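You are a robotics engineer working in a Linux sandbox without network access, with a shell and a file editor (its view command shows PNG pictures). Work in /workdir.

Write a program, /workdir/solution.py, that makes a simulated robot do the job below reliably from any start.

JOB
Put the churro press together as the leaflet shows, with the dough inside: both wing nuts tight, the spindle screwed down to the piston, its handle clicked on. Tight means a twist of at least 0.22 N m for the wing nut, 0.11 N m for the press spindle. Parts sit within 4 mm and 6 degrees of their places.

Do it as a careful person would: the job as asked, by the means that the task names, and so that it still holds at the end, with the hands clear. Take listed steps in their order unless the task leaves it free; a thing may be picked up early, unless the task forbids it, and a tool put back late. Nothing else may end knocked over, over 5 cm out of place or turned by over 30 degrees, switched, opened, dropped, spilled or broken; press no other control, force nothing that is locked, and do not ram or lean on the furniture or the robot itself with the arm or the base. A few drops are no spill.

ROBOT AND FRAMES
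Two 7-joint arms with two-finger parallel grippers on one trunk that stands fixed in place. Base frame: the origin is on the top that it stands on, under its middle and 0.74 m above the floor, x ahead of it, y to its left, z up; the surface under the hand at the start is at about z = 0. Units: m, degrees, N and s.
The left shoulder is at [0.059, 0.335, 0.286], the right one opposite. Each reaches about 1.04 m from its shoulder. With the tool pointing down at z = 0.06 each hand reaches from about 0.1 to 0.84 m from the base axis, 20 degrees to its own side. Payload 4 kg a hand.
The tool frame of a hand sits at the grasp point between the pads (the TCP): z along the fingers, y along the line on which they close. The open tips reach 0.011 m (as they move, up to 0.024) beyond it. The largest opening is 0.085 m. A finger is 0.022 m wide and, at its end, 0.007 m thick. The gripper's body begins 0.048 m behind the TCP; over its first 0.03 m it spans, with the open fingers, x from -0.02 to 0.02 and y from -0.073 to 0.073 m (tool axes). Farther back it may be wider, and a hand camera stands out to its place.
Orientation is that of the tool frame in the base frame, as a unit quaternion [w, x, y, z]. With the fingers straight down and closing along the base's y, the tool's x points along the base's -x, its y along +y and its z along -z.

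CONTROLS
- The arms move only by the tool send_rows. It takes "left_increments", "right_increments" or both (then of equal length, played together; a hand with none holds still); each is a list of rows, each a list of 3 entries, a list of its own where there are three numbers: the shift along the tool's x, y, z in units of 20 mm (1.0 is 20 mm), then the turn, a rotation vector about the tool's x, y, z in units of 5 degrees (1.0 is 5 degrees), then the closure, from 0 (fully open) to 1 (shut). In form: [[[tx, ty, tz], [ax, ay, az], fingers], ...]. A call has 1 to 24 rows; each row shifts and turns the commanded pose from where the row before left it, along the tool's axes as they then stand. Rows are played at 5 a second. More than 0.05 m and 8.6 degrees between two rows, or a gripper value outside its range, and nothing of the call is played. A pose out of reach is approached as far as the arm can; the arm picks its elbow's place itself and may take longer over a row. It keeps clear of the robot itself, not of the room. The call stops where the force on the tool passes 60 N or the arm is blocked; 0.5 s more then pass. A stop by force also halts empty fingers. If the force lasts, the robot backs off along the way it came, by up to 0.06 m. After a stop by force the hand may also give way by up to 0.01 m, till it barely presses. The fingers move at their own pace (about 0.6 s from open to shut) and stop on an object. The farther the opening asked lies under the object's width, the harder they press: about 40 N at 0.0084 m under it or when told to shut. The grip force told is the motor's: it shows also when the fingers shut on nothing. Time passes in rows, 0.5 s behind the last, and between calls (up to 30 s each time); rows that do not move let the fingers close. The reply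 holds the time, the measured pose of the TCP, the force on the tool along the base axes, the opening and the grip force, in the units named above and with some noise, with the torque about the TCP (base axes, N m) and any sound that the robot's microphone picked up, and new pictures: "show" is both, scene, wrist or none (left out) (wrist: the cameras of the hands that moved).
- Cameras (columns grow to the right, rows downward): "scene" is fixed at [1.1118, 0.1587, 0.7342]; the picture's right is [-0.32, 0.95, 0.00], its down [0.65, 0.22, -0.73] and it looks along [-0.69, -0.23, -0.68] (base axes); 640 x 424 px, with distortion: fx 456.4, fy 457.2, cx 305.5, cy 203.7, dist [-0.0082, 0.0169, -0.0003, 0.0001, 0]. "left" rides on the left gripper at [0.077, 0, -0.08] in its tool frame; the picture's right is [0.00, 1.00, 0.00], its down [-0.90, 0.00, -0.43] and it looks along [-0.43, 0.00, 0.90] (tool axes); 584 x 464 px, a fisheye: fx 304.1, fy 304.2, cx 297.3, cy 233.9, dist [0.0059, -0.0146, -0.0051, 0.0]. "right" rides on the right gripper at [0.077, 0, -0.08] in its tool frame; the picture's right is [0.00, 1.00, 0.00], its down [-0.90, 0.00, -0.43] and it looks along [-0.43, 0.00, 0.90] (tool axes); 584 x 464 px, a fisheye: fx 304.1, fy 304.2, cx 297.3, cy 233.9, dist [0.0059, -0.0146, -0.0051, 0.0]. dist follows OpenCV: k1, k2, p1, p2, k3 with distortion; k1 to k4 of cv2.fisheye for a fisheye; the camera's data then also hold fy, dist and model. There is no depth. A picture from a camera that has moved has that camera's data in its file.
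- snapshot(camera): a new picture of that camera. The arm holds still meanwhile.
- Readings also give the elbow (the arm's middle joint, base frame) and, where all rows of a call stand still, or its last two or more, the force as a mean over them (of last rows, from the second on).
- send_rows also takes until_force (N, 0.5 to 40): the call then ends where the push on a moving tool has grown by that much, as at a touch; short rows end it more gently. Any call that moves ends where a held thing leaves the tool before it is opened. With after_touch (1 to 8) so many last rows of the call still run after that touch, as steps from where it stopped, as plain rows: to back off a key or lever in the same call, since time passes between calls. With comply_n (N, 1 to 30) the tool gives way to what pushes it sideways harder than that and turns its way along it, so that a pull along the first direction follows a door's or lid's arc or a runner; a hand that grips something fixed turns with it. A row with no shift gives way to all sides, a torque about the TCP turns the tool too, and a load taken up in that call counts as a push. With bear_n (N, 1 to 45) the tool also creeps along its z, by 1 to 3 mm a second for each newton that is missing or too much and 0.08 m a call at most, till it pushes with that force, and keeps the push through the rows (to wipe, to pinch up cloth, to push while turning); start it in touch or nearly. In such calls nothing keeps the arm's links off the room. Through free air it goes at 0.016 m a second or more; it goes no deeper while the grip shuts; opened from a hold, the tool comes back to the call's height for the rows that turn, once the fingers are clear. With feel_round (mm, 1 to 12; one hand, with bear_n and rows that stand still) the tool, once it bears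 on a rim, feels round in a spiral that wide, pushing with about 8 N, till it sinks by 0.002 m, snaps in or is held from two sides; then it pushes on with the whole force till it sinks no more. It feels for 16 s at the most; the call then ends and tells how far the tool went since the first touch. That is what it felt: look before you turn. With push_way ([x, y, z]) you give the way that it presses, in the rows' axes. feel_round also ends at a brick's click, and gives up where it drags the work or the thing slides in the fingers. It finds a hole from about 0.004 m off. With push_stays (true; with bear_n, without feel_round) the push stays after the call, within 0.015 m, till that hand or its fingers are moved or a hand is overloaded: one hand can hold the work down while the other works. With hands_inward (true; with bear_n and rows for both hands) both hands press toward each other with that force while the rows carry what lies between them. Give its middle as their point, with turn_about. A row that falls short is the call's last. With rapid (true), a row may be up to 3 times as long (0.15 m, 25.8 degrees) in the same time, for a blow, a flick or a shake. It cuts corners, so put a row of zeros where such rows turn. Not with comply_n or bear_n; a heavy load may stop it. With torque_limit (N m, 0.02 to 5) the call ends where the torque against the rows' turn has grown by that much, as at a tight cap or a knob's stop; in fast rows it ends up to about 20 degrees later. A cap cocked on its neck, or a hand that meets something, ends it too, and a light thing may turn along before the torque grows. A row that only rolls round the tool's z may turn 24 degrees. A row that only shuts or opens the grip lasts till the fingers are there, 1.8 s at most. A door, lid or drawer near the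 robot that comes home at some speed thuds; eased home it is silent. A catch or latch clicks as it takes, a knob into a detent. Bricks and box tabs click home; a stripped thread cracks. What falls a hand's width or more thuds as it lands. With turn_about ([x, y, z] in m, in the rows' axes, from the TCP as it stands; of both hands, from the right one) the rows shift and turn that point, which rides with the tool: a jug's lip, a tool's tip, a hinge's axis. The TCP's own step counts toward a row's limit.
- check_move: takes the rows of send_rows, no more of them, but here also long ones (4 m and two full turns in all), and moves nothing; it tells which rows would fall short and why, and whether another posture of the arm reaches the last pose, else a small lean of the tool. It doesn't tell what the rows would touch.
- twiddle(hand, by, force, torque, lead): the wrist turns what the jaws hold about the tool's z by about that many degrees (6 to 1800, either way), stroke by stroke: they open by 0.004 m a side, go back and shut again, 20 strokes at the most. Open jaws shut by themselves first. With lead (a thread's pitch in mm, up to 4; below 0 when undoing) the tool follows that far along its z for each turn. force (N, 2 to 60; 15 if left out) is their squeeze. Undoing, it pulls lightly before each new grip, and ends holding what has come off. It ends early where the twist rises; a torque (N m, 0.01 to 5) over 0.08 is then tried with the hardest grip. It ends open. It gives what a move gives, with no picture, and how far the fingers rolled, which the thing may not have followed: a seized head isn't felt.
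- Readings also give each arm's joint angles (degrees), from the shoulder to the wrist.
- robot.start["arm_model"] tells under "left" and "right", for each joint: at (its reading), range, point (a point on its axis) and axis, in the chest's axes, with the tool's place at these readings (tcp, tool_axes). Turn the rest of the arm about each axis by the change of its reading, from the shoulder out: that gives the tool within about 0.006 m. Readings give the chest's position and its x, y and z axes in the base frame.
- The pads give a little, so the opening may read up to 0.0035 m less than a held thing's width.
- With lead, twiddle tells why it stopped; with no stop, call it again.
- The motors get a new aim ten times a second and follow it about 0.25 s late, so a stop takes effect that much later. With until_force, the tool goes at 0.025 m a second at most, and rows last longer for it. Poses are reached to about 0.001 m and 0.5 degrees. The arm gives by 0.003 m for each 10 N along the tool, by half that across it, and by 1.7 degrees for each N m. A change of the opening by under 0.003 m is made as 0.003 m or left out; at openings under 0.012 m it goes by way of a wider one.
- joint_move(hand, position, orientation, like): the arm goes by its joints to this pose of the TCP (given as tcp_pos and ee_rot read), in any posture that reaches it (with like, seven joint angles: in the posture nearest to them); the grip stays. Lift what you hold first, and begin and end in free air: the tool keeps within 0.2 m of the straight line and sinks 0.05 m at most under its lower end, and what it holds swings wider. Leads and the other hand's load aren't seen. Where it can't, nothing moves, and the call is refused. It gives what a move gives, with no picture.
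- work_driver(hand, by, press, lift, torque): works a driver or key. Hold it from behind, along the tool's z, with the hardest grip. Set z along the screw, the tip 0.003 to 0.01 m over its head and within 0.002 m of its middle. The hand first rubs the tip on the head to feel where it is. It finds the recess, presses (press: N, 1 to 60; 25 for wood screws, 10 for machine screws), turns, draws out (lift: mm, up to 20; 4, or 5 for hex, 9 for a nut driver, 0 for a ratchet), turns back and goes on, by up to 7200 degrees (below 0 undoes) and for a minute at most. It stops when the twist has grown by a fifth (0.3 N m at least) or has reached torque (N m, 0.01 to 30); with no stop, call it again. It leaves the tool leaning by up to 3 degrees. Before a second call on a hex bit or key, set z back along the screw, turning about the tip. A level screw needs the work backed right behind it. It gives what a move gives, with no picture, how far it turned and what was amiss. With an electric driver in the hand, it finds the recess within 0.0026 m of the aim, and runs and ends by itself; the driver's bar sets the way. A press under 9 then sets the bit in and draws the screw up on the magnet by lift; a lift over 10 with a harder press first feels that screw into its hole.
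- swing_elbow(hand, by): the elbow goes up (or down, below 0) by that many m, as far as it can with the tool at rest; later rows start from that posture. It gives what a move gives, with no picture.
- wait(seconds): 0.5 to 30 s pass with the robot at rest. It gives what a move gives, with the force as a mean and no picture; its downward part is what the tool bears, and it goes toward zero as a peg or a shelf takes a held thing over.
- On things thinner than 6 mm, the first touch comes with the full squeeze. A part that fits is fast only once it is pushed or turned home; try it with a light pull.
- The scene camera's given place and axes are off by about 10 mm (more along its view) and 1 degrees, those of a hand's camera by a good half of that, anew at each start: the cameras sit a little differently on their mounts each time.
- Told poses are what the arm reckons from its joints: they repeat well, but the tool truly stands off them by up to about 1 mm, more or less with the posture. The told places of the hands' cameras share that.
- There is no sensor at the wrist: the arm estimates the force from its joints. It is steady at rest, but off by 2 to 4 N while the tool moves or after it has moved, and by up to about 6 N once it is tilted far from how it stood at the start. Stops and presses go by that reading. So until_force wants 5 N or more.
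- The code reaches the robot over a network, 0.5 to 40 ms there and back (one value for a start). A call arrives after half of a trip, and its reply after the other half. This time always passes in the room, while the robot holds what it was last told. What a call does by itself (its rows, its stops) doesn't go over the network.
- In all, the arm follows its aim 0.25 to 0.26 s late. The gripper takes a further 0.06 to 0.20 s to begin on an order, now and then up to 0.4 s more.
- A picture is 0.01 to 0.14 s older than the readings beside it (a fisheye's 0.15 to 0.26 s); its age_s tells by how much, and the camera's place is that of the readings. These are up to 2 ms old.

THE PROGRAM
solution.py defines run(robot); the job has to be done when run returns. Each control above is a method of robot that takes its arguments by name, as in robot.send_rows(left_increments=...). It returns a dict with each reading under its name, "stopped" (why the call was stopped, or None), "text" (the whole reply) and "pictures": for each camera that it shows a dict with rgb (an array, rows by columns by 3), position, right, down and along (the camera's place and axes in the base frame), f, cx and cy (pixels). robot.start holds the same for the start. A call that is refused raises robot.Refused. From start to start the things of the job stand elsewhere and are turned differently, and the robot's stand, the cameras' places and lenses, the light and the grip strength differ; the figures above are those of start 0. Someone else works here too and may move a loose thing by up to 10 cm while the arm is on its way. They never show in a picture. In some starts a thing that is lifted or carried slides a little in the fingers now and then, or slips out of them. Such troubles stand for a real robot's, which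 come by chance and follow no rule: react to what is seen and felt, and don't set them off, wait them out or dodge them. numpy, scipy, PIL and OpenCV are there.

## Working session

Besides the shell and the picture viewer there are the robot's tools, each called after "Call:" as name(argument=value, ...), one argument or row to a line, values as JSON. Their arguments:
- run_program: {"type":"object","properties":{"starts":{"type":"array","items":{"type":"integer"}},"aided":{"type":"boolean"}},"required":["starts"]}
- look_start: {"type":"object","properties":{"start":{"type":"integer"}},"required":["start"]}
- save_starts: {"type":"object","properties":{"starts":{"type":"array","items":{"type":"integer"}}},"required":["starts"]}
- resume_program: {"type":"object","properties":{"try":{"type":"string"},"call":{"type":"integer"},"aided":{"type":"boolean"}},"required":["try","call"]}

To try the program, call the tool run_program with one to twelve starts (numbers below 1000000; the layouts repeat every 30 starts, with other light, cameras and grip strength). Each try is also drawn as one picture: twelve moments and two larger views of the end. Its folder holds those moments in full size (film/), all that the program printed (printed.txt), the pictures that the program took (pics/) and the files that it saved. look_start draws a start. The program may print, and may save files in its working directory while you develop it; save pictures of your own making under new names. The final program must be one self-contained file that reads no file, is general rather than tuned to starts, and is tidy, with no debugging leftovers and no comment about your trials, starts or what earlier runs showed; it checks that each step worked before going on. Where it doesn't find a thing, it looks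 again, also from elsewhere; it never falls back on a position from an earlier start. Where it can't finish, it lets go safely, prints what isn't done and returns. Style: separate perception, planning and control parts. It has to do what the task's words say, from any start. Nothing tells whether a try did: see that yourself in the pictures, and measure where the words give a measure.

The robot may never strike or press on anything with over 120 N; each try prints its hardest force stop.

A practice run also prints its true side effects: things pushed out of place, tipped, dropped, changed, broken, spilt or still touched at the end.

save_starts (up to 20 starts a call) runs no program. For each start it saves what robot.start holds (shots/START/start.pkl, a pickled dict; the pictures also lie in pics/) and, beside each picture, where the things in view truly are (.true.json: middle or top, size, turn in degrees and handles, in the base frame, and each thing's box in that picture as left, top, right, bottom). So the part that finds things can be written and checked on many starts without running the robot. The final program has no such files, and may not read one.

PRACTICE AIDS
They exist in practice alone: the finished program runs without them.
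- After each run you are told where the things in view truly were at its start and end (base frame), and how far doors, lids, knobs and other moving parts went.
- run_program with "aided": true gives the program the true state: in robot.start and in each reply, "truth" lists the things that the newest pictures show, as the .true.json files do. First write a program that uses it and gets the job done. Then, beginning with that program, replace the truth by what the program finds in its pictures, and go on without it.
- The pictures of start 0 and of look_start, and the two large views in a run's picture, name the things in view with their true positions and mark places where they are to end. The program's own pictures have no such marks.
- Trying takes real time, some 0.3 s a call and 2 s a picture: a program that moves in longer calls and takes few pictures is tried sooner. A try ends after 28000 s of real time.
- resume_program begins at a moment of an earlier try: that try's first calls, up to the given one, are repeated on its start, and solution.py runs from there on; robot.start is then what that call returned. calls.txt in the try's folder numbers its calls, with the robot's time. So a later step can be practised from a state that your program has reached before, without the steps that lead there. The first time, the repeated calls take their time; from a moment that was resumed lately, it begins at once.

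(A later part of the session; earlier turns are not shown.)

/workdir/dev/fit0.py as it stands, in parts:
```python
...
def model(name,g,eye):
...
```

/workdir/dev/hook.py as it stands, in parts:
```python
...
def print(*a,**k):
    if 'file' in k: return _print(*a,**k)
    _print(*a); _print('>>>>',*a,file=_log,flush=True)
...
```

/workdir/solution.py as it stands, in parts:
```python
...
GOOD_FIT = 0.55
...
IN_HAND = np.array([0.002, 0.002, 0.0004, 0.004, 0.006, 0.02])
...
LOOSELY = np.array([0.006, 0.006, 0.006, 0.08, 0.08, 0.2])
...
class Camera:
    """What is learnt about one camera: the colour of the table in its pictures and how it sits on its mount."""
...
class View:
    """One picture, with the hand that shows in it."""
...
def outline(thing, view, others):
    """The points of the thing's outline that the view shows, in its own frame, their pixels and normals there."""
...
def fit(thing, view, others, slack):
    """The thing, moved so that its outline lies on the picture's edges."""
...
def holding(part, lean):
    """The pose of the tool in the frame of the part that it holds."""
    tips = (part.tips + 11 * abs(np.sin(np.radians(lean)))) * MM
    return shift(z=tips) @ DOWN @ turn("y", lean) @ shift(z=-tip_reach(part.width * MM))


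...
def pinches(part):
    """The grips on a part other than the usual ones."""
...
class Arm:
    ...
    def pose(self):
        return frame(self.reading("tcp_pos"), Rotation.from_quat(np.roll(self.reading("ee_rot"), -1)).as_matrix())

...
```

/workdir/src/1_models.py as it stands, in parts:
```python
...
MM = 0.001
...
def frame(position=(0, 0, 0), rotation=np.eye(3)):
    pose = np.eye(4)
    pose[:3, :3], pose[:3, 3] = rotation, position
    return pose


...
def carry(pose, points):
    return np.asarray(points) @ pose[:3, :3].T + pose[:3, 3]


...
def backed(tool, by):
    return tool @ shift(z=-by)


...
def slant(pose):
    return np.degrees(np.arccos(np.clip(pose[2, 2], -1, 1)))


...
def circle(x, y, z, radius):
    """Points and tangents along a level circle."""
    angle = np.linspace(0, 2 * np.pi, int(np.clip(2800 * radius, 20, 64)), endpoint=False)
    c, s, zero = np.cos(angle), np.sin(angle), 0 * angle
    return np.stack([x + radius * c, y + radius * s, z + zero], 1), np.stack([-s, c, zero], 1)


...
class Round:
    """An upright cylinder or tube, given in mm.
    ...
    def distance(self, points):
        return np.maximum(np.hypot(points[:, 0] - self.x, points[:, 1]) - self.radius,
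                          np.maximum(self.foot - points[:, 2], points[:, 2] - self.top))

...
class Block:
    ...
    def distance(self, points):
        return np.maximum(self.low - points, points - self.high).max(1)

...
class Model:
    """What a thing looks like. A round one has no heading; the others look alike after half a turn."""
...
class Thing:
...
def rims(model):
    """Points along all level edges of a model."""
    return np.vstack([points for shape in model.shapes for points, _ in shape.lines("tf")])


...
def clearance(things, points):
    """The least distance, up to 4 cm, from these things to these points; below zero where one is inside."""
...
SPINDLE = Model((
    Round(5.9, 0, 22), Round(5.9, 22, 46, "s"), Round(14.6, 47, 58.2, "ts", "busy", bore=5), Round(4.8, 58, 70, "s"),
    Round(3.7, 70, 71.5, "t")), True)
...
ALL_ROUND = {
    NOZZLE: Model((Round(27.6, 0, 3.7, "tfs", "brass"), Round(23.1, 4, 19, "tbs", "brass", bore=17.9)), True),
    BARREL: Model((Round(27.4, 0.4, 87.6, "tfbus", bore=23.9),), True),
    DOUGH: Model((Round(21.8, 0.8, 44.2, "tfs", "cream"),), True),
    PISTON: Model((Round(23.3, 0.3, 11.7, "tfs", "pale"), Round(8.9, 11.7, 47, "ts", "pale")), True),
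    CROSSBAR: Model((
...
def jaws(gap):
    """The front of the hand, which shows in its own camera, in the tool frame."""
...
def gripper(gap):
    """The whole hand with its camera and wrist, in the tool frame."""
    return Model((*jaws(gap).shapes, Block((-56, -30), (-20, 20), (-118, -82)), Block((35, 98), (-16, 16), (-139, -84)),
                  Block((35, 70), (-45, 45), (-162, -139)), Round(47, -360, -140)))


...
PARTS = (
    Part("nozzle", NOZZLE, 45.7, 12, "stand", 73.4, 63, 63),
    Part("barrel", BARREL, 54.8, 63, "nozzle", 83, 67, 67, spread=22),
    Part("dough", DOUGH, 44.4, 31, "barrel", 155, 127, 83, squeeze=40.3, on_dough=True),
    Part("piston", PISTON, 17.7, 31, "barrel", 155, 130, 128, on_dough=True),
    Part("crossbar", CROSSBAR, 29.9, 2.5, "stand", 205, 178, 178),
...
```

```bash
cd /workdir; ./mk.sh final; sed -n '/second wing nut: done/,/screw/p' runs/045_start122/log.txt | cut -c1-200; grep -n "IN_HAND\b.*=\|LOOSELY.*=\|ON_PRESS.*=\|ON_TABLE.*=\|GOOD_FIT.*=\|SURE_FIT.*=" src/2_perception.py; cat runs/041_start122/pics/384_left.json; sed -n '1,100p' src/2_perception.py
```

```text
2190 solution.py
>>>> second wing nut: done
299 check_move left every row is in reach
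      PLAN left cost 0.0 of 114 best 0.0 tilt 0 yaw 120 at [621. 285.  72.] way 90
300 t463 L travel.follow.play 16  p[620.4, 284.9, 150.0] y120 J7 80 J3 46 e0.57 F[0.1, -0.1, 0.3] T-0.1 g52.9/0.1  
301 t464 L fit_part.take.raise_elbow swing_elbow  p[620.6, 284.9, 150.7] y120 J7 67 J3 22 e0.59 F[0.5, 0.7, 0.3] T-0.1 g53.2/0.0  
302 snapshot left take.look
      fit survey.search spindle q0.90 at[621.1, 285.9, 3.4] h-0.0 tilt0.1 moved[-1.0, 0.9, -0.6] err[2.1, -0.1] z-0.6 yaw0.0 ttilt0
      fit survey.search handle q0.88 at[545.2, 205.5, 3.5] h43.9 tilt0.0 moved[-1.3, -0.7, -0.5] err[2.2, -0.5] z-0.5 yaw-0.1 ttilt0
      fit survey.search handle q0.58 at[488.6, 367.1, 3.8] h137.1 tilt0.0 moved[-2.3, 2.4, -0.2] err[-54.4, 161.1] z-0.2 yaw-86.9 ttilt0
303 check_move left every row is in reach
      PLAN left cost 0.0 of 113 best 0.0 tilt 0 yaw 120 at [621. 286.  72.] way 90
304 t466 L travel.follow.play 3  p[620.6, 285.5, 111.0] y120 J7 68 J3 21 e0.58 F[-0.1, -0.8, 0.1] T-0.14 g52.9/0.0  
305 snapshot left take.look
      fit fit_part.take spindle q0.83 at[620.9, 285.3, 3.7] h-0.0 tilt0.1 moved[-0.2, -0.5, 0.3] err[1.9, -0.7] z-0.3 yaw0.0 ttilt0
306 t467 L move.follow.play 3  p[620.9, 285.6, 105.8] y120 J7 68 J3 20 e0.58 F[0.8, -0.8, 0.8] T-0.04 g52.9/0.1  
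307 t469 L reach_in.lower.play 10 until_force=8 p[621.3, 285.5, 72.7] y120 J7 68 J3 19 e0.56 F[0.0, -0.5, 0.8] T0.0 g52.9/0.2  
308 t470 L grip.set_fingers.play 1  p[621.3, 285.6, 72.8] y120 J7 68 J3 19 e0.56 F[0.3, -0.4, 1.1] T0.01 g29.7/43.8  
309 snapshot left take.look
      fit take.see_load spindle q0.81 at[622.4, 287.1, 3.7] h120.0 tilt0.0 moved[0.8, -1.9, 0.0] err[2.4, 0.1] z-0.3 yaw0.0 ttilt2
      fit take.see_load spindle q0.77 at[620.3, 287.3, 3.2] h120.0 tilt1.7 moved[2.0, -0.2, -0.5] err[1.4, 0.4] z-0.8 yaw0.0 ttilt2
310 t475 L travel.follow.play 18  p[474.1, -32.9, 305.5] y135 J7 13 J3 24 e0.63 F[0.0, 0.8, -1.3] T-0.06 g29.7/43.0  
311 snapshot left look_at_press.look
      fit see_stand.fitted stand q0.90 at[475.2, -29.2, 0.2] h45.2 tilt0.1 moved[0.1, -0.0, 0.2] err[2.2, -1.3] z0.2 yaw0.2 ttilt0
      fit line_up.see_load spindle q0.69 at[475.5, -30.9, 236.2] h135.1 tilt0.2 moved[-0.3, -0.5, -0.2] err[2.4, 1.1] z0.2 yaw0.0 ttilt2
      fit line_up.see_load spindle q0.79 at[475.2, -30.2, 234.4] h135.1 tilt1.3 moved[0.4, -0.8, -1.9] err[1.5, 2.1] z-1.6 yaw0.0 ttilt2
      fit line_up.see_part crossbar q0.98 at[475.5, -29.9, 177.8] h-134.8 tilt0.1 moved[-0.6, -0.5, -0.0] err[2.5, -0.9] z-0.2 yaw0.2 ttilt0
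312 t476 L move.follow.play 3  p[474.5, -31.6, 296.8] y135 J7 13 J3 24 e0.63 F[0.9, 0.8, 0.3] T-0.02 g29.7/44.6  
313 t477 L move.follow.play 3  p[474.6, -32.1, 274.3] y135 J7 13 J3 23 e0.63 F[-0.7, 0.6, -0.6] T-0.01 g29.7/43.8  
314 snapshot left look_at_press.look
      fit see_stand.fitted stand q0.91 at[474.6, -29.4, -0.1] h45.2 tilt0.1 moved[-0.5, 0.3, -0.1] err[1.8, -1.4] z-0.1 yaw0.2 ttilt0
      fit line_up.see_load spindle q0.64 at[475.2, -30.4, 204.8] h135.1 tilt0.3 moved[0.4, 0.7, -0.2] err[1.1, 0.6] z-0.2 yaw0.0 ttilt2
      fit line_up.see_load spindle q0.75 at[474.5, -33.3, 205.9] h135.1 tilt1.9 moved[-1.2, 3.3, 0.9] err[1.1, -1.3] z0.9 yaw0.0 ttilt2
      fit line_up.see_part crossbar q0.97 at[475.0, -30.2, 177.5] h-135.1 tilt0.2 moved[0.1, 0.0, -0.0] err[2.0, -1.2] z-0.5 yaw-0.1 ttilt0
315 t478 L move.follow.play 3  p[474.9, -32.3, 266.9] y135 J7 14 J3 23 e0.63 F[-0.3, -0.4, -0.9] T-0.01 g29.7/43.5  
316 t480 L put_in.lower.play 6 until_force=7 p[475.0, -32.3, 260.4] y135 J7 14 J3 23 e0.62 F[0.4, 0.3, 2.0] T0.04 g29.2/43.9 stopped in row 5 (left hand): the force on the tool changed by as much as w
317 t484 L put_in.press.play 3 bear_n=10 feel_round=4 p[474.2, -30.4, 255.0] y135 J7 14 J3 22 e0.62 F[-0.4, -0.8, 1.3] T-0.07 g29.2/43.5 stopped in row 3 (left hand): it sank and bears again, or is he
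318 t486 L screw.roll.play 3 torque_limit=0.35 p[472.9, -30.7, 254.7] y68 J7 57 J3 -31 e0.62 F[-2.4, -0.9, 1.0] T0.03 g29.2/43.4  
16:GOOD_FIT = 0.55
17:SURE_FIT = 0.68
22:ON_TABLE = np.array([0.006, 0.006, 0.0015, 0.004, 0.004, 0.15])
23:ON_PRESS = np.array([0.004, 0.004, 0.001, 0.004, 0.004, 0.05])
24:IN_HAND = np.array([0.002, 0.002, 0.0004, 0.004, 0.006, 0.02])
26:LOOSELY = np.array([0.006, 0.006, 0.006, 0.08, 0.08, 0.2])
{"position": [0.5301, -0.0855, 0.386], "right": [-0.6967, -0.7174, -0.0024], "down": [-0.6481, 0.6281, 0.4307], "along": [-0.3074, 0.3016, -0.9025], "f": 304.1, "cx": 297.3, "cy": 233.9, "fy": 304.2, "dist": [0.0059, -0.0146, -0.0051, 0.0], "model": "fisheye", "age_s": 0.206}

# ======================================================================================================
# Perception
# ======================================================================================================

# Each colour is a range of brightness, of red over green and of yellow over blue (logarithms, the table is 0).
COLOURS = {
    "red": ((-3, 0.3), (0.3, 3), (-0.1, 1.2)),
    "brass": ((-2.5, 0.6), (0, 0.6), (0.38, 5)),
    "cream": ((-1.0, 0.7), (0, 0.2), (0.11, 0.45)),
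    "pale": ((-0.75, 0.8), (-0.12, 0.05), (-0.17, -0.02)),
    "black": ((-4, -0.75), (-0.4, 0.15), (-0.4, 0.15)),
    "tray": ((-1.0, 0), (-0.3, -0.08), (-0.38, -0.14)),
}
GOOD_FIT = 0.55
SURE_FIT = 0.68
FEWEST_POINTS = 18
TILE = 0.035    # how far from a spot a fallen part is looked for

# How far a fit may move a thing along and turn it about its own axes (m, radians).
ON_TABLE = np.array([0.006, 0.006, 0.0015, 0.004, 0.004, 0.15])
ON_PRESS = np.array([0.004, 0.004, 0.001, 0.004, 0.004, 0.05])
IN_HAND = np.array([0.002, 0.002, 0.0004, 0.004, 0.006, 0.02])
UNCALIBRATED = np.array([0.012, 0.012, 0.015, 0.04, 0.04, 0.1])
LOOSELY = np.array([0.006, 0.006, 0.006, 0.08, 0.08, 0.2])
TUMBLED = np.array([0.008, 0.008, 0.008, 0.15, 0.15, 0.15])
MOUNT = np.array([0.006, 0.006, 0.006, 0.012, 0.012, 0.012])


class Camera:
    """What is learnt about one camera: the colour of the table in its pictures and how it sits on its mount."""

    def __init__(self, picture):
        pixels = np.log(picture["rgb"][::4, ::4].reshape(-1, 3) + 1.0)
        light = pixels.mean(1)
        pixels = pixels[(light >= np.percentile(light, 75)) & (light <= np.percentile(light, 97))]
        warmth = pixels[:, 0] - pixels[:, 2]
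        low, high = np.percentile(warmth, [45, 90])
        self.white = np.exp(np.median(pixels[(warmth >= low) & (warmth <= high)], 0))
        self.mount = np.eye(4)


class View:
    """One picture, with the hand that shows in it."""

    def __init__(self, picture, camera, hand=None):
        self.picture, self.camera, self.hand = picture, camera, hand
        self.told = frame(picture["position"], np.stack([picture[k] for k in ("right", "down", "along")], 1))
        self.image = ((picture["rgb"] + 1.0) / camera.white).astype(np.float32)

    @property
    def eye(self):
        return (self.told @ self.camera.mount)[:3, 3]

    def project(self, points, mount=None):
        lens, k = self.picture, self.picture["dist"]
        pose = self.told @ (self.camera.mount if mount is None else mount)
        x, y, z = np.moveaxis(carry(inv(pose), points), -1, 0)
        if lens["model"] == "fisheye":
            radius = np.maximum(np.hypot(x, y), 1e-9)
            angle = np.arctan2(radius, z)
            scale = angle * np.polyval([*k[::-1], 1], angle ** 2) / radius
        else:
            z = np.maximum(z, 1e-3)
            scale = np.polyval([k[4], k[1], k[0], 1], np.minimum((x * x + y * y) / (z * z), 2)) / z
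        return np.stack([lens["cx"] + lens["f"] * x * scale, lens["cy"] + lens["fy"] * y * scale], -1)

    def frames(self, pixels):
        size = np.array(self.image.shape[1::-1])
        return (np.abs(pixels - size / 2) < size / 2 - 6).all(-1) & (norm(pixels - size / 2, axis=-1) < 0.55 * size[0])

    def shows(self, points, others=()):
        """Which points lie in the picture with neither the hand nor another thing before them."""
        free = self.frames(self.project(points))
        for thing in [*others, self.hand] if self.hand else others:
            free &= ~hides(thing, points, self.eye, 0.7 * MM)
        return free

    def sample(self, pixels, image=None):
        pixels = np.clip(pixels, -50, 2000).astype(np.float32)
        return cv2.remap(self.image if image is None else image, pixels[..., 0], pixels[..., 1], cv2.INTER_LINEAR,
                         borderMode=cv2.BORDER_REPLICATE)

    def top_view(self, grid, plane):
        """The picture as it would look from straight above this plane if everything in it lay on the plane."""
        pixels = self.project(carry(plane, np.dstack([grid, np.zeros(grid.shape[:2])])))
        inside = self.frames(pixels)
        step = np.median(norm(np.diff(pixels, axis=0), axis=2)[inside[1:]]) if inside[1:].any() else 1
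        return self.sample(pixels, cv2.GaussianBlur(self.image, (0, 0), max(0.5, 0.4 * step))), inside


def hides(thing, points, eye, grow):
    to_own = inv(thing.pose)
    start = carry(to_own, points)
    way = carry(to_own, eye) - start
    return np.any([shape.stops(start, way, grow) for shape in thing.model.shapes], 0)


def has_colour(image, colour):
```

```bash
cd /workdir; export OMP_NUM_THREADS=1 OPENBLAS_NUM_THREADS=1; cat > dev/q1.py <<'EOF'
import sys,json,pickle; sys.path.insert(0,'/workdir')
from solution import *
D=pickle.load(open('/workdir/runs/045_start122/fits.pkl','rb'))
F=[f for f in D['fits'] if f['model']=='spindle' and 'see_load' in f['where']]
f=F[0]; p=D['pics'][f['n']]
told=lambda p: frame(p["position"], np.stack([p[k] for k in ("right","down","along")],1))
cam2tool=inv(told(p))@f['hand']
cam=Camera.__new__(Camera); cam.white=f['white']; cam.mount=f['mount']
def view(n):
    q=json.load(open(f'/workdir/runs/041_start122/pics/{n}_left.json')); q['rgb']=cv2.imread(f'/workdir/runs/041_start122/pics/{n}_left.png')[...,::-1].copy()
    T=told(q)@cam2tool; return View(q,cam,Thing(jaws(0.0297),T)),T
load=inv(holding(PARTS[7],0)); out=[]
def show(tag,t,T):
    L=inv(T)@t.pose; print(tag,'q%.2f'%t.worth,'foot in tool',(L[:3,3]*1e3).round(1),'knob',(carry(L,(0,0,0.05))*1e3).round(1))
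def draw(v,t):
    im=cv2.resize(v.picture['rgb'],None,fx=5,fy=5,interpolation=cv2.INTER_CUBIC); 
    for x,y in outline(t,v,())[1]: cv2.circle(im,(int(x*5+2),int(y*5+2)),1,(255,0,0),-1)
    return np.clip(im[1100:1850,1230:1730]*1.4,0,255).astype(np.uint8)
for n in (382,384,387):
    v,T=view(n); held=Thing(SPINDLE,T@load)
    a=fit(held,v,(),IN_HAND); b=fit(held,v,(),LOOSELY); show(f'{n} tight',a,T); show(f'{n} loose',b,T); out+=[draw(v,a)]
    if b.worth>a.worth+0.12: a=fit(b,v,(),LOOSELY); show('   taken',a,T); b=a
    out+=[draw(v,b)]
    if a.worth>GOOD_FIT: load=inv(T)@a.pose
cv2.imwrite('/workdir/pics/t.png',np.vstack([np.hstack(out[0::2]),np.hstack(out[1::2])])[...,::-1])
EOF
python dev/q1.py; grep -n "^SPINDLE =" -A3 src/1_models.py
```

```text
382 tight q0.81 foot in tool [-0.7 -1.6 68.8] knob [-0.7 -1.7 18.8]
382 loose q0.80 foot in tool [-2.  -0.3 69.7] knob [-1.6 -1.5 19.7]
384 tight q0.74 foot in tool [-0.3 -1.5 68.7] knob [-0.3 -1.7 18.7]
384 loose q0.75 foot in tool [-4.  -2.1 72.3] knob [-4.2 -1.9 22.3]
387 tight q0.71 foot in tool [-0.2 -1.2 68.6] knob [-0.2 -1.6 18.6]
387 loose q0.70 foot in tool [-3.9 -1.  71.8] knob [-3.9 -1.6 21.8]
326:SPINDLE = Model((
327-    Round(5.9, 0, 22), Round(5.9, 22, 46, "s"), Round(14.6, 47, 58.2, "ts", "busy", bore=5), Round(4.8, 58, 70, "s"),
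328-    Round(3.7, 70, 71.5, "t")), True)
329-HANDLE = Model((
```

View /workdir/pics/t.png

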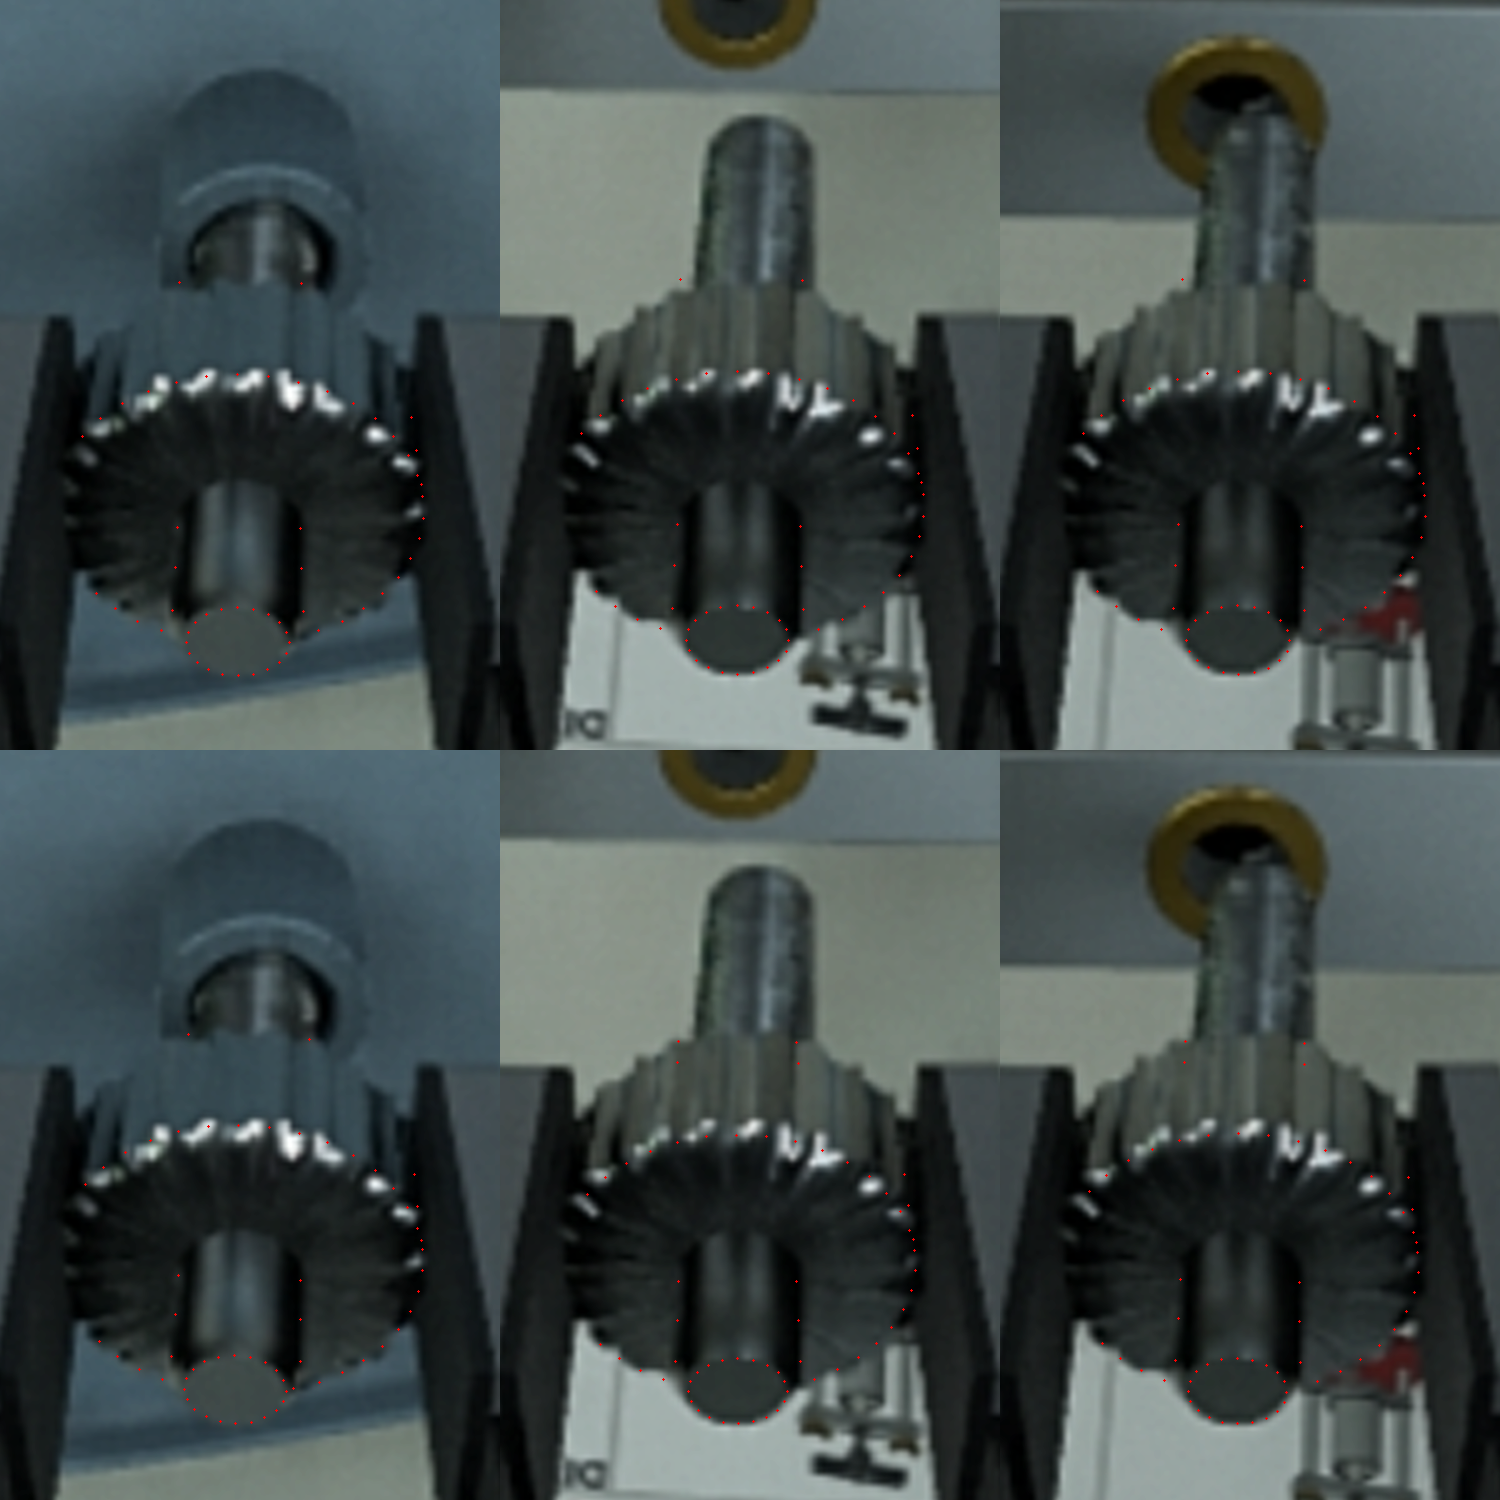

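```bash
cd /workdir; export OMP_NUM_THREADS=1 OPENBLAS_NUM_THREADS=1; cat > dev/q2.py <<'EOF'
import sys,glob,pickle; sys.path.insert(0,'/workdir')
from solution import *
import collections
rows=collections.defaultdict(list); keep=[]
for p in sorted(glob.glob('/workdir/runs/0[234]*/fits.pkl')):
    run=p.split('/')[3]
    if int(run[:3])<28: continue
    try: D=pickle.load(open(p,'rb'))
    except Exception: continue
    by=collections.defaultdict(list)
    for f in D['fits']:
        if 'see_load' in f['where']: by[f['n']].append(f)
    for n,fs in by.items():
        f=fs[0]; T=f['hand']; g=inv(T)@f['guess']; t=fs[-1] if len(fs)==3 else f; L=inv(T)@t['pose']
        ez=f['truth'] and (t['pose'][2,3]-f['truth']['foot_top_z'][0])*1e3
        gz=f['truth'] and (f['guess'][2,3]-f['truth']['foot_top_z'][0])*1e3
        rows[f['model']].append((run,n,f['where'],len(fs),[round(x['worth'],2) for x in fs],((L-g)[:3,3]*1e3).round(1),ez and round(ez,1),gz and round(gz,1),f['truth'] and f['truth']['tilt']))
        keep.append(dict(run=run,n=n,f=f,pic=D['pics'][n]))
pickle.dump(keep,open('/tmp/loads.pkl','wb'))
for m,r in rows.items():
    s=[x for x in r if x[3]==3]; print(m,len(r),'slid taken',len(s))
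    for x in s:
        if m=='spindle' or (x[6] is not None and 'line_up' in x[2] and abs(x[6])>1.5): print('   ',*x)
EOF
python dev/q2.py; grep -h "feel_round" runs/03[45]*/log.txt runs/040*/log.txt | sed 's/.*stopped in row [0-9]* ([a-z]* hand)://' | cut -c1-170 | sed 's/[0-9.]\+/N/g' | sort | uniq -c
```

```text
nozzle 250 slid taken 3
barrel 244 slid taken 9
    039_start1022 50 line_up.see_load 3 [np.float32(0.63), np.float32(0.77), np.float32(0.77)] [ 0.4 -0.6 -2.6] 2.4 -0.2 0
dough 246 slid taken 20
    030_start24 177 line_up.see_load 3 [np.float32(0.49), np.float32(0.61), np.float32(0.59)] [ 4.4  0.8 -1.8] 2.8 1.0 9
piston 254 slid taken 8
    040_start1074 109 line_up.see_load 3 [np.float32(0.47), np.float32(0.6), np.float32(0.87)] [-0.5  0.2 11.7] 1.6 13.3 1
crossbar 239 slid taken 8
nut 435 slid taken 27
    031_start28 441 line_up.see_load 3 [np.float32(0.69), np.float32(0.81), np.float32(0.8)] [-2.4  0.1  2.3] 4.4 7.0 22
    040_start1051 287 line_up.see_load 3 [np.float32(0.77), np.float32(0.89), np.float32(0.87)] [ 3.4  2.6 -3.5] 3.1 0.1 1
spindle 207 slid taken 16
    028_start39 334 take.see_load 3 [np.float32(0.74), np.float32(0.87), np.float32(0.85)] [-1.  -1.5 -1.9] None None None
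    028_start44 296 line_up.see_load 3 [np.float32(0.81), np.float32(0.93), np.float32(0.9)] [ 1.7  1.8 -0.4] None None None
    033_start18 405 retrieve.see_load 3 [np.float32(0.45), np.float32(0.79), np.float32(0.75)] [-2.5  1.5  2.8] 0.6 3.4 1
    033_start26 391 line_up.see_load 3 [np.float32(0.72), np.float32(0.85), np.float32(0.79)] [ 0.4 -0.2 -3.4] 3.0 -0.4 0
    035_start72 372 line_up.see_load 3 [np.float32(0.67), np.float32(0.85), np.float32(0.85)] [ 2.3  1.6 -1.6] None None None
    035_start76 329 line_up.see_load 3 [np.float32(0.71), np.float32(0.85), np.float32(0.85)] [-0.8  1.5  0.5] None None None
    039_start1020 571 retrieve.see_load 3 [np.float32(0.53), np.float32(0.77), np.float32(0.72)] [-7.7  1.1  7.8] 0.1 7.9 12
    039_start1025 315 take.see_load 3 [np.float32(0.78), np.float32(0.91), np.float32(0.91)] [-0.1 -0.4 -1.8] 1.9 0.0 1
    039_start1031 356 retrieve.see_load 3 [np.float32(0.7), np.float32(0.86), np.float32(0.91)] [ 2.2  2.2 -0.7] 1.8 1.2 3
    039_start1034 479 retrieve.see_load 3 [np.float32(0.42), np.float32(0.71), np.float32(0.71)] [-3.2  2.9  6.9] -0.1 6.8 8
    039_start1034 481 line_up.see_load 3 [np.float32(0.43), np.float32(0.69), np.float32(0.68)] [-4.2 -1.1  6.7] -4.0 2.8 8
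    039_start1034 655 retrieve.see_load 3 [np.float32(0.56), np.float32(0.69), np.float32(0.69)] [-4.4 -3.4  5.4] -1.1 4.3 1
    039_start1046 418 take.see_load 3 [np.float32(0.66), np.float32(0.8), np.float32(0.8)] [ 1.6  0.1 -1.3] 1.2 -0.0 1
    039_start1046 513 line_up.see_load 3 [np.float32(0.32), np.float32(0.85), np.float32(0.87)] [-0.4 -0.7  4.7] 2.7 7.5 0
    040_start1051 318 take.see_load 3 [np.float32(0.74), np.float32(0.89), np.float32(0.9)] [ 0.  -0.1 -1.2] 1.8 0.6 1
    040_start1062 269 line_up.see_load 3 [np.float32(0.74), np.float32(0.88), np.float32(0.85)] [ 1.6 -2.4  0.8] 0.6 1.4 2
handle 194 slid taken 8
      2  it sank and bears again, or is held from two sides; the commanded pose is now t the right tool went since the first touch: [-N, -N, -N]
      1  it sank and bears again, or is held from two sides; the commanded pose is now t the right tool went since the first touch: [-N, N, -N]
      7  it sank and bears again, or is held from two sides; the commanded pose is now th the left tool went since the first touch: [-N, N, -N]
      1  it sank and bears again, or is held from two sides; the commanded pose is now th the left tool went since the first touch: [-N, N, N]
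      2  it sank and bears again, or is held from two sides; the commanded pose is now th the left tool went since the first touch: [N, N, -N]
      1 N tN L pressN_playNplay N bear_n=N feel_round=N p[N, -N, N] yN JN N JN -N eN F[-N, -N, N] T-N gN/N  the left tool went since the fi
      1 N tN L put_inNpressNplay N bear_n=N feel_round=N p[N, -N, N] y-N JN -N JN N eN F[-N, -N, N] T-N gN/N  the left tool went since the f
      1 N tN L put_inNpressNplay N bear_n=N feel_round=N p[N, N, N] yN JN N JN -N eN F[-N, -N, N] TN gN/N  the left tool went since the first 
      1 N tN R put_inNpressNplay N bear_n=N feel_round=N p[N, N, N] y-N JN N JN -N eN F[N, N, N] TN gN/N  the right tool went since the firs
```

```bash
cd /workdir; export OMP_NUM_THREADS=1 OPENBLAS_NUM_THREADS=1; sed -n '/^class Round/,/^class Block/p' src/1_models.py | head -70; cat > dev/q3.py <<'EOF'
import sys,glob,pickle,json; sys.path.insert(0,'/workdir')
from solution import *
K=[k for k in pickle.load(open('/tmp/loads.pkl','rb')) if k['f']['model']=='spindle']
def V(k):
    f=k['f']; cam=Camera.__new__(Camera); cam.white=f['white']; cam.mount=f['mount']
    return View(dict(k['pic'],rgb=cv2.imdecode(k['pic']['rgb'],1)),cam,Thing(jaws(f['gap']),f['hand']))
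H=Model((Round(5.8,0.3,46,"fs"),*SPINDLE.shapes[2:]),True)
H2=Model((Round(5.8,0.3,46,"fs"),Round(14.6,45,58.2,"tfs"),*SPINDLE.shapes[3:]),True)
TILT=np.array([0.003,0.003,0.0004,0.04,0.04,0])
variants=dict(now=(SPINDLE,IN_HAND),H=(H,IN_HAND),Ht=(H,TILT),H2t=(H2,TILT),ARt=(ALL_ROUND[SPINDLE],TILT))
if __name__=='__main__':
  res={v:[] for v in variants}
  for k in K:
    f=k['f']
    if 'line_up' not in f['where']: continue
    v=V(k); T=f['hand']; g=f['guess']
    for name,(m,s) in variants.items():
        a=fit(Thing(m,g),v,(),s); b=fit(Thing(m,g),v,(),LOOSELY); took=b.worth>a.worth+0.12; t=fit(b,v,(),LOOSELY) if took else a
        tz=f['truth']['foot_top_z'][0] if f['truth'] else np.nan
        res[name].append((k['run'],k['n'],took,a.worth,b.worth,*((inv(T)@t.pose)[:3,3]*1e3),(t.pose[2,3]-tz)*1e3,(b.pose[2,3]-tz)*1e3,slant(t.pose),f['truth']['tilt'] if f['truth'] else np.nan))
  for name,r in res.items():
    A=np.array([x[2:] for x in r],float); pairs=np.array([A[i+1,3:6]-A[i,3:6] for i in range(len(r)-1) if r[i][0]==r[i+1][0] and r[i+1][1]-r[i][1]<5])
    ok=~np.isnan(A[:,6])
    print(name,len(r),'took',int(A[:,0].sum()),'q %.2f min %.2f gain max %.2f'%(np.median(A[:,1]),np.percentile(A[:,1],5),np.percentile(A[:,2]-A[:,1],90)),'z err rms %.2f loose z %.2f±%.2f'%(np.sqrt((A[ok,6]**2).mean()),np.median(A[ok,7]),A[ok,7].std()),'pair',np.sqrt((pairs**2).mean(0)).round(2),'tilt err %.2f'%np.sqrt(((A[ok,8]-A[ok,9])**2).mean()))
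  pickle.dump(res,open('/tmp/res.pkl','wb'))
EOF
python dev/q3.py
```

```text
class Round:
    """An upright cylinder or tube, given in mm.

    edges names the lines that show in a picture: t top, f foot, b and u the bore's upper and under mouth, s sides.
    """

    def __init__(self, radius, foot, top, edges="", colour=None, bore=0, x=0):
        self.radius, self.foot, self.top, self.bore, self.x = (MM * v for v in (radius, foot, top, bore, x))
        self.edges, self.colour = edges, colour

    def lines(self, letters, eye=None):
        rings = {"t": (self.top, self.radius), "f": (self.foot, self.radius),
                 "b": (self.top, self.bore), "u": (self.foot, self.bore)}
        found = [circle(self.x, 0, *rings[letter]) for letter in letters if letter in rings]
        if "s" in letters and np.hypot(eye[0] - self.x, eye[1]) > 1.3 * self.radius:
            towards = np.arctan2(eye[1], eye[0] - self.x)
            spread = np.arccos(self.radius / np.hypot(eye[0] - self.x, eye[1]))
            for angle in (towards - spread, towards + spread):
                x, y = self.x + self.radius * np.cos(angle), self.radius * np.sin(angle)
                found.append(line((x, y, self.foot), (x, y, self.top)))
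        return found

    def face(self):
        return circle(self.x, 0, self.top, (self.radius + max(self.bore, 0.3 * self.radius)) / 2)[0][::2]

    def distance(self, points):
        return np.maximum(np.hypot(points[:, 0] - self.x, points[:, 1]) - self.radius,
                          np.maximum(self.foot - points[:, 2], points[:, 2] - self.top))

    def stops(self, start, way, grow):
        """Which of the rays from start to start + way pass through it."""
        flat, flat_way = start[:, :2] - (self.x, 0), way[:, :2]
        a, b = (flat_way ** 2).sum(1) + 1e-12, (flat * flat_way).sum(1)

        def inside(radius):
            half = np.sqrt(np.maximum(b * b - a * ((flat ** 2).sum(1) - radius ** 2), 0))
            return (-b - half) / a, (-b + half) / a

        low, high = slab(start[:, 2], way[:, 2], self.foot - grow, self.top + grow)
        enters, leaves = inside(self.radius + grow)
        enters, leaves = np.maximum(np.maximum(low, enters), 0), np.minimum(np.minimum(high, leaves), 1)
        hit = enters < leaves
        if self.bore:
            opens, closes = inside(self.bore - grow)
            hit &= (enters < opens) | (leaves > closes)
        return hit


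class Block:
now 121 took 7 q 0.80 min 0.67 gain max 0.10 z err rms 2.25 loose z 0.65±1.86 pair [0.37 0.39 0.15] tilt err 2.38
H 121 took 11 q 0.76 min 0.60 gain max 0.12 z err rms 2.15 loose z 0.46±1.93 pair [0.76 0.37 1.03] tilt err 2.35
Ht 121 took 5 q 0.80 min 0.61 gain max 0.06 z err rms 2.20 loose z 0.46±1.93 pair [0.66 0.37 0.53] tilt err 2.13
H2t 121 took 8 q 0.76 min 0.62 gain max 0.09 z err rms 2.11 loose z -0.17±1.66 pair [1.01 0.36 0.97] tilt err 2.10
ARt 121 took 5 q 0.67 min 0.56 gain max 0.10 z err rms 2.16 loose z -0.50±1.82 pair [1.2  0.4  1.33] tilt err 2.21
```

```bash
cd /workdir; export OMP_NUM_THREADS=1 OPENBLAS_NUM_THREADS=1; python - <<'EOF'
import pickle,numpy as np
res=pickle.load(open('/tmp/res.pkl','rb'))
for a,b in zip(res['now'],res['Ht']):
    if a[2] or b[2] or abs(a[8])>1.5 or b[3]<0.62: print(a[0],a[1],'|',*('%s q%.2f/%.2f [%.1f %.1f %.1f] ez %.1f tilt %.0f |'%(('SLID' if x[2] else '    '),*x[3:9],x[10]) for x in(a,b)),'true tilt',a[11])
EOF
sed -i 's/^for n in (382,384,387):/import q3\nM_,S_=q3.variants[sys.argv[1]]\nfor n in (384,387):/; s/Thing(SPINDLE,T@load)/Thing(M_,T@load)/; s/fit(held,v,(),IN_HAND)/fit(held,v,(),S_)/' dev/q1.py; cd dev; python q1.py Ht
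```

```text
028_start44 296 | SLID q0.81/0.93 [1.2 0.0 67.9] ez nan tilt 2 |      q0.71/0.72 [-0.0 -1.1 68.3] ez nan tilt 1 | true tilt nan
028_start56 303 |      q0.78/0.83 [-0.8 1.7 68.9] ez nan tilt 0 | SLID q0.69/0.84 [-0.5 0.3 68.4] ez nan tilt 1 | true tilt nan
033_start20 335 |      q0.79/0.79 [-14.3 -0.6 70.4] ez -1.5 tilt 0 |      q0.79/0.77 [-13.6 0.2 70.6] ez -1.5 tilt 1 | true tilt 1
033_start26 391 | SLID q0.72/0.85 [0.3 -0.2 65.3] ez 3.0 tilt 2 |      q0.80/0.84 [-0.6 0.3 68.5] ez -0.3 tilt 0 | true tilt 0
033_start26 394 |      q0.71/0.81 [0.4 0.1 65.3] ez 3.1 tilt 0 |      q0.84/0.76 [1.5 0.5 65.3] ez 3.2 tilt 1 | true tilt 2
035_start72 372 | SLID q0.67/0.85 [2.1 -0.1 67.2] ez nan tilt 2 | SLID q0.61/0.82 [0.7 -0.2 67.3] ez nan tilt 1 | true tilt nan
035_start76 329 | SLID q0.71/0.85 [-0.9 0.4 69.0] ez nan tilt 2 |      q0.85/0.85 [0.0 0.1 68.5] ez nan tilt 2 | true tilt nan
037_start77 82 |      q0.77/0.83 [1.5 -0.4 68.7] ez 1.7 tilt 0 |      q0.69/0.73 [2.2 0.3 68.7] ez 1.7 tilt 1 | true tilt 2
038_start119 351 |      q0.60/0.61 [-1.0 0.8 68.7] ez -6.4 tilt 0 |      q0.60/0.59 [-1.1 1.4 68.8] ez -6.4 tilt 1 | true tilt 7
038_start119 354 |      q0.59/0.63 [-0.9 0.6 68.7] ez -6.4 tilt 0 |      q0.56/0.63 [-0.1 0.9 68.7] ez -6.4 tilt 0 | true tilt 7
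038_start90 277 |      q0.85/0.87 [-5.2 1.8 68.3] ez 2.1 tilt 0 |      q0.89/0.87 [-5.4 1.0 68.3] ez 2.1 tilt 1 | true tilt 1
038_start90 280 |      q0.82/0.89 [-5.3 1.7 68.4] ez 1.7 tilt 0 |      q0.90/0.89 [-5.2 1.0 68.4] ez 1.7 tilt 1 | true tilt 1
038_start93 442 |      q0.82/0.84 [1.0 -0.1 68.8] ez 1.8 tilt 0 |      q0.89/0.93 [-0.4 -0.8 68.8] ez 1.8 tilt 1 | true tilt 1
038_start93 445 |      q0.81/0.84 [1.0 -0.4 68.9] ez 1.5 tilt 0 |      q0.87/0.90 [-0.0 -1.1 68.8] ez 1.6 tilt 1 | true tilt 1
039_start1020 573 |      q0.72/0.84 [-20.4 0.8 77.7] ez -5.9 tilt 0 |      q0.66/0.72 [-19.4 0.9 77.9] ez -5.8 tilt 1 | true tilt 4
039_start1020 576 |      q0.75/0.81 [-20.1 0.8 77.6] ez -5.6 tilt 0 |      q0.68/0.68 [-19.2 1.0 78.0] ez -5.7 tilt 1 | true tilt 4
039_start1031 358 |      q0.81/0.86 [1.6 2.1 68.1] ez 1.9 tilt 0 |      q0.80/0.87 [0.8 1.9 68.1] ez 1.9 tilt 1 | true tilt 1
039_start1031 361 |      q0.84/0.89 [1.7 2.2 68.2] ez 1.7 tilt 0 |      q0.82/0.88 [1.1 1.6 68.2] ez 1.7 tilt 1 | true tilt 1
039_start1034 481 | SLID q0.43/0.69 [-7.4 1.7 82.4] ez -4.0 tilt 1 | SLID q0.42/0.55 [-7.3 2.9 82.2] ez -3.8 tilt 1 | true tilt 8
039_start1034 484 |      q0.65/0.71 [-6.9 2.3 82.4] ez -4.7 tilt 0 |      q0.65/0.61 [-6.8 1.7 82.4] ez -4.7 tilt 1 | true tilt 8
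039_start1034 657 |      q0.71/0.83 [-5.6 -3.1 73.8] ez -1.1 tilt 0 |      q0.61/0.72 [-4.9 -2.0 74.0] ez -1.3 tilt 1 | true tilt 2
039_start1034 660 |      q0.75/0.81 [-5.5 -2.9 73.6] ez -1.1 tilt 0 | SLID q0.70/0.84 [-3.1 -1.7 72.0] ez 0.6 tilt 2 | true tilt 2
039_start1043 323 |      q0.77/0.84 [1.3 1.5 67.6] ez 1.9 tilt 0 |      q0.88/0.87 [0.3 0.7 67.7] ez 1.8 tilt 1 | true tilt 1
039_start1046 513 | SLID q0.32/0.85 [0.2 -0.3 73.5] ez 2.7 tilt 1 | SLID q0.44/0.88 [-0.5 -0.0 74.0] ez 2.2 tilt 1 | true tilt 0
039_start1046 516 |      q0.80/0.85 [0.7 -0.1 73.4] ez 2.5 tilt 0 |      q0.88/0.88 [0.4 0.2 73.5] ez 2.4 tilt 1 | true tilt 1
040_start1056 354 |      q0.80/0.85 [6.7 0.2 64.6] ez 1.6 tilt 0 |      q0.60/0.66 [6.0 1.4 65.0] ez 1.3 tilt 0 | true tilt 1
040_start1062 269 | SLID q0.74/0.88 [2.1 -1.1 68.7] ez 0.6 tilt 2 |      q0.71/0.64 [1.9 0.8 67.9] ez 1.4 tilt 1 | true tilt 2
040_start1074 303 |      q0.89/0.87 [1.7 -0.3 69.7] ez 1.5 tilt 0 |      q0.85/0.87 [1.4 -0.5 69.6] ez 1.6 tilt 0 | true tilt 0
045_start122 311 |      q0.69/0.79 [-0.4 -2.4 69.3] ez 0.2 tilt 0 |      q0.60/0.59 [-0.1 -2.4 69.3] ez 0.2 tilt 0 | true tilt 2
384 tight q0.65 foot in tool [-0.5  0.1 68.8] knob [-0.6 -0.2 18.8]
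384 loose q0.66 foot in tool [-0.5  0.1 69. ] knob [-0.8 -0.2 19. ]
387 tight q0.79 foot in tool [-0.2  0.1 68.7] knob [-0.4 -1.3 18.7]
387 loose q0.76 foot in tool [ 0.1  0.1 68. ] knob [ 0.3 -1.4 18.1]
```

View /workdir/pics/t.png

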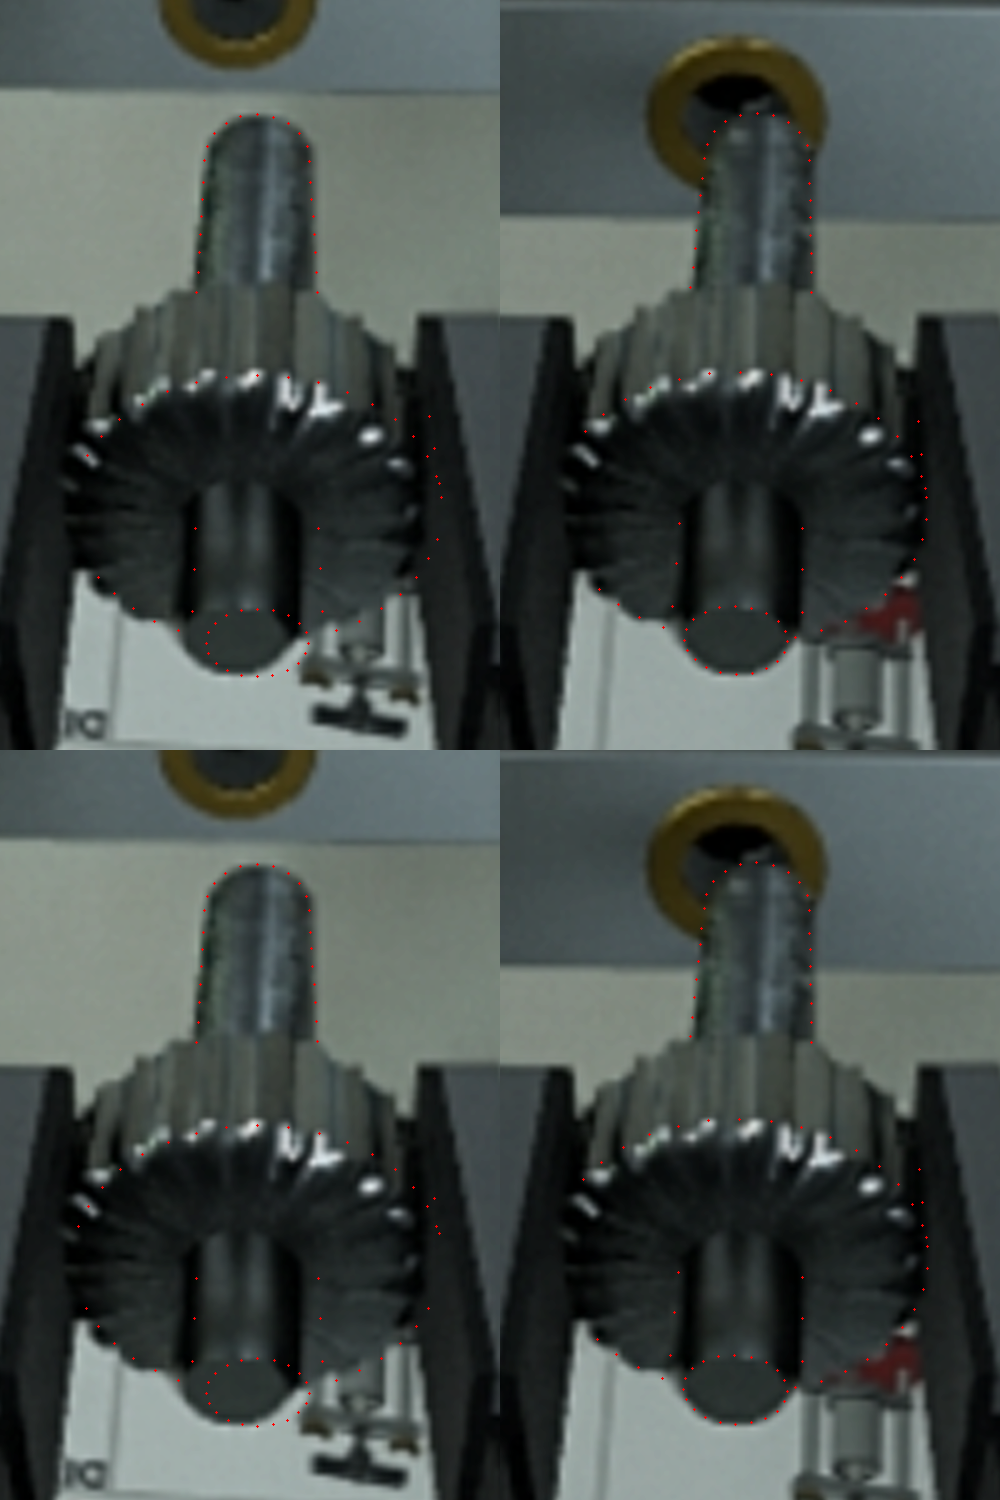

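```bash
cd /workdir; export OMP_NUM_THREADS=1 OPENBLAS_NUM_THREADS=1; grep -n "^def surface\b" -A16 src/1_models.py; grep -n "^def rims" -A8 src/1_models.py; grep -n "^def clearance" -A8 src/1_models.py; cat > dev/q4.py <<'EOF'
import sys; sys.path.insert(0,'/workdir')
from solution import *
import collections
def dense(model):
    lo,hi=rims(model).min(0)-0.001,rims(model).max(0)+0.001
    g=np.stack(np.meshgrid(*(np.arange(a,b,0.001) for a,b in zip(lo,hi))),-1).reshape(-1,3)
    d=np.min([s.distance(g) for s in model.shapes],0); return g[(d<0)&(d>-0.0012)]
for part in PARTS:
    if part.name.startswith('second'): continue
    m=ALL_ROUND[part.model]
    try: body=dense(m)
    except Exception as e: body=dense(part.model); print('  (plain model)')
    G=pinches(part); step=24 if part.model.is_round else 2; c=collections.Counter()
    for g in G[::step]:
        shut=clearance([Thing(gripper((g.width+4)*MM),g.hold)],body); op=min(clearance([Thing(gripper(g.gap),backed(g.hold,b))],body) for b in (0,0.005,0.01,0.02))
        c[g.width,'ok' if min(shut,op)>0.001 else 'close' if min(shut,op)>0 else 'HITS']+=1
    print(part.name,sorted(c.items()))
EOF
python dev/q4.py
```

```text
261:def surface(model):
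262-    """Points spread over the tops and sides of a model."""
263-    points = []
264-    for shape in model.shapes:
265-        rim = np.vstack([found for found, _ in shape.lines("t")])[::2]
266-        points += [shape.face(), *(rim - (0, 0, down) for down in np.arange(0, shape.top - shape.foot, 0.012))]
267-    return np.vstack(points)
268-
269-
270-@lru_cache(maxsize=64)
271-def rims(model):
272-    """Points along all level edges of a model."""
273-    return np.vstack([points for shape in model.shapes for points, _ in shape.lines("tf")])
274-
275-
276-def middle_of(model):
277-    return (rims(model).min(0) + rims(model).max(0)) / 2
271:def rims(model):
272-    """Points along all level edges of a model."""
273-    return np.vstack([points for shape in model.shapes for points, _ in shape.lines("tf")])
274-
275-
276-def middle_of(model):
277-    return (rims(model).min(0) + rims(model).max(0)) / 2
278-
279-
290:def clearance(things, points):
291-    """The least distance, up to 4 cm, from these things to these points; below zero where one is inside."""
292-    least = 0.04
293-    for thing in things:
294-        near, edges = carry(inv(thing.pose), points), rims(thing.model)
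295-        near = near[((near > edges.min(0) - 0.04) & (near < edges.max(0) + 0.04)).all(1)]
296-        if len(near):
297-            least = min(least, *(shape.distance(near).min() for shape in thing.model.shapes))
298-    return least
nozzle [((55.2, 'ok'), 144)]
barrel [((54.8, 'close'), 4), ((54.8, 'ok'), 110)]
dough [((44.4, 'ok'), 144)]
piston [((17.7, 'ok'), 90), ((46.6, 'ok'), 144)]
crossbar [((14, 'HITS'), 2), ((14, 'ok'), 114), ((29.9, 'ok'), 240)]
  (plain model)
first wing nut [((12.5, 'HITS'), 2), ((12.5, 'close'), 14), ((12.5, 'ok'), 62), ((16.7, 'ok'), 144), ((18.4, 'ok'), 144), ((40.3, 'ok'), 144)]
spindle [((11.7, 'HITS'), 4), ((11.7, 'close'), 12), ((11.7, 'ok'), 310), ((13, 'HITS'), 64), ((13, 'close'), 4), ((13, 'ok'), 6), ((29.6, 'ok'), 144)]
  (plain model)
handle [((12.5, 'close'), 4), ((12.5, 'ok'), 106), ((16, 'ok'), 112)]
```

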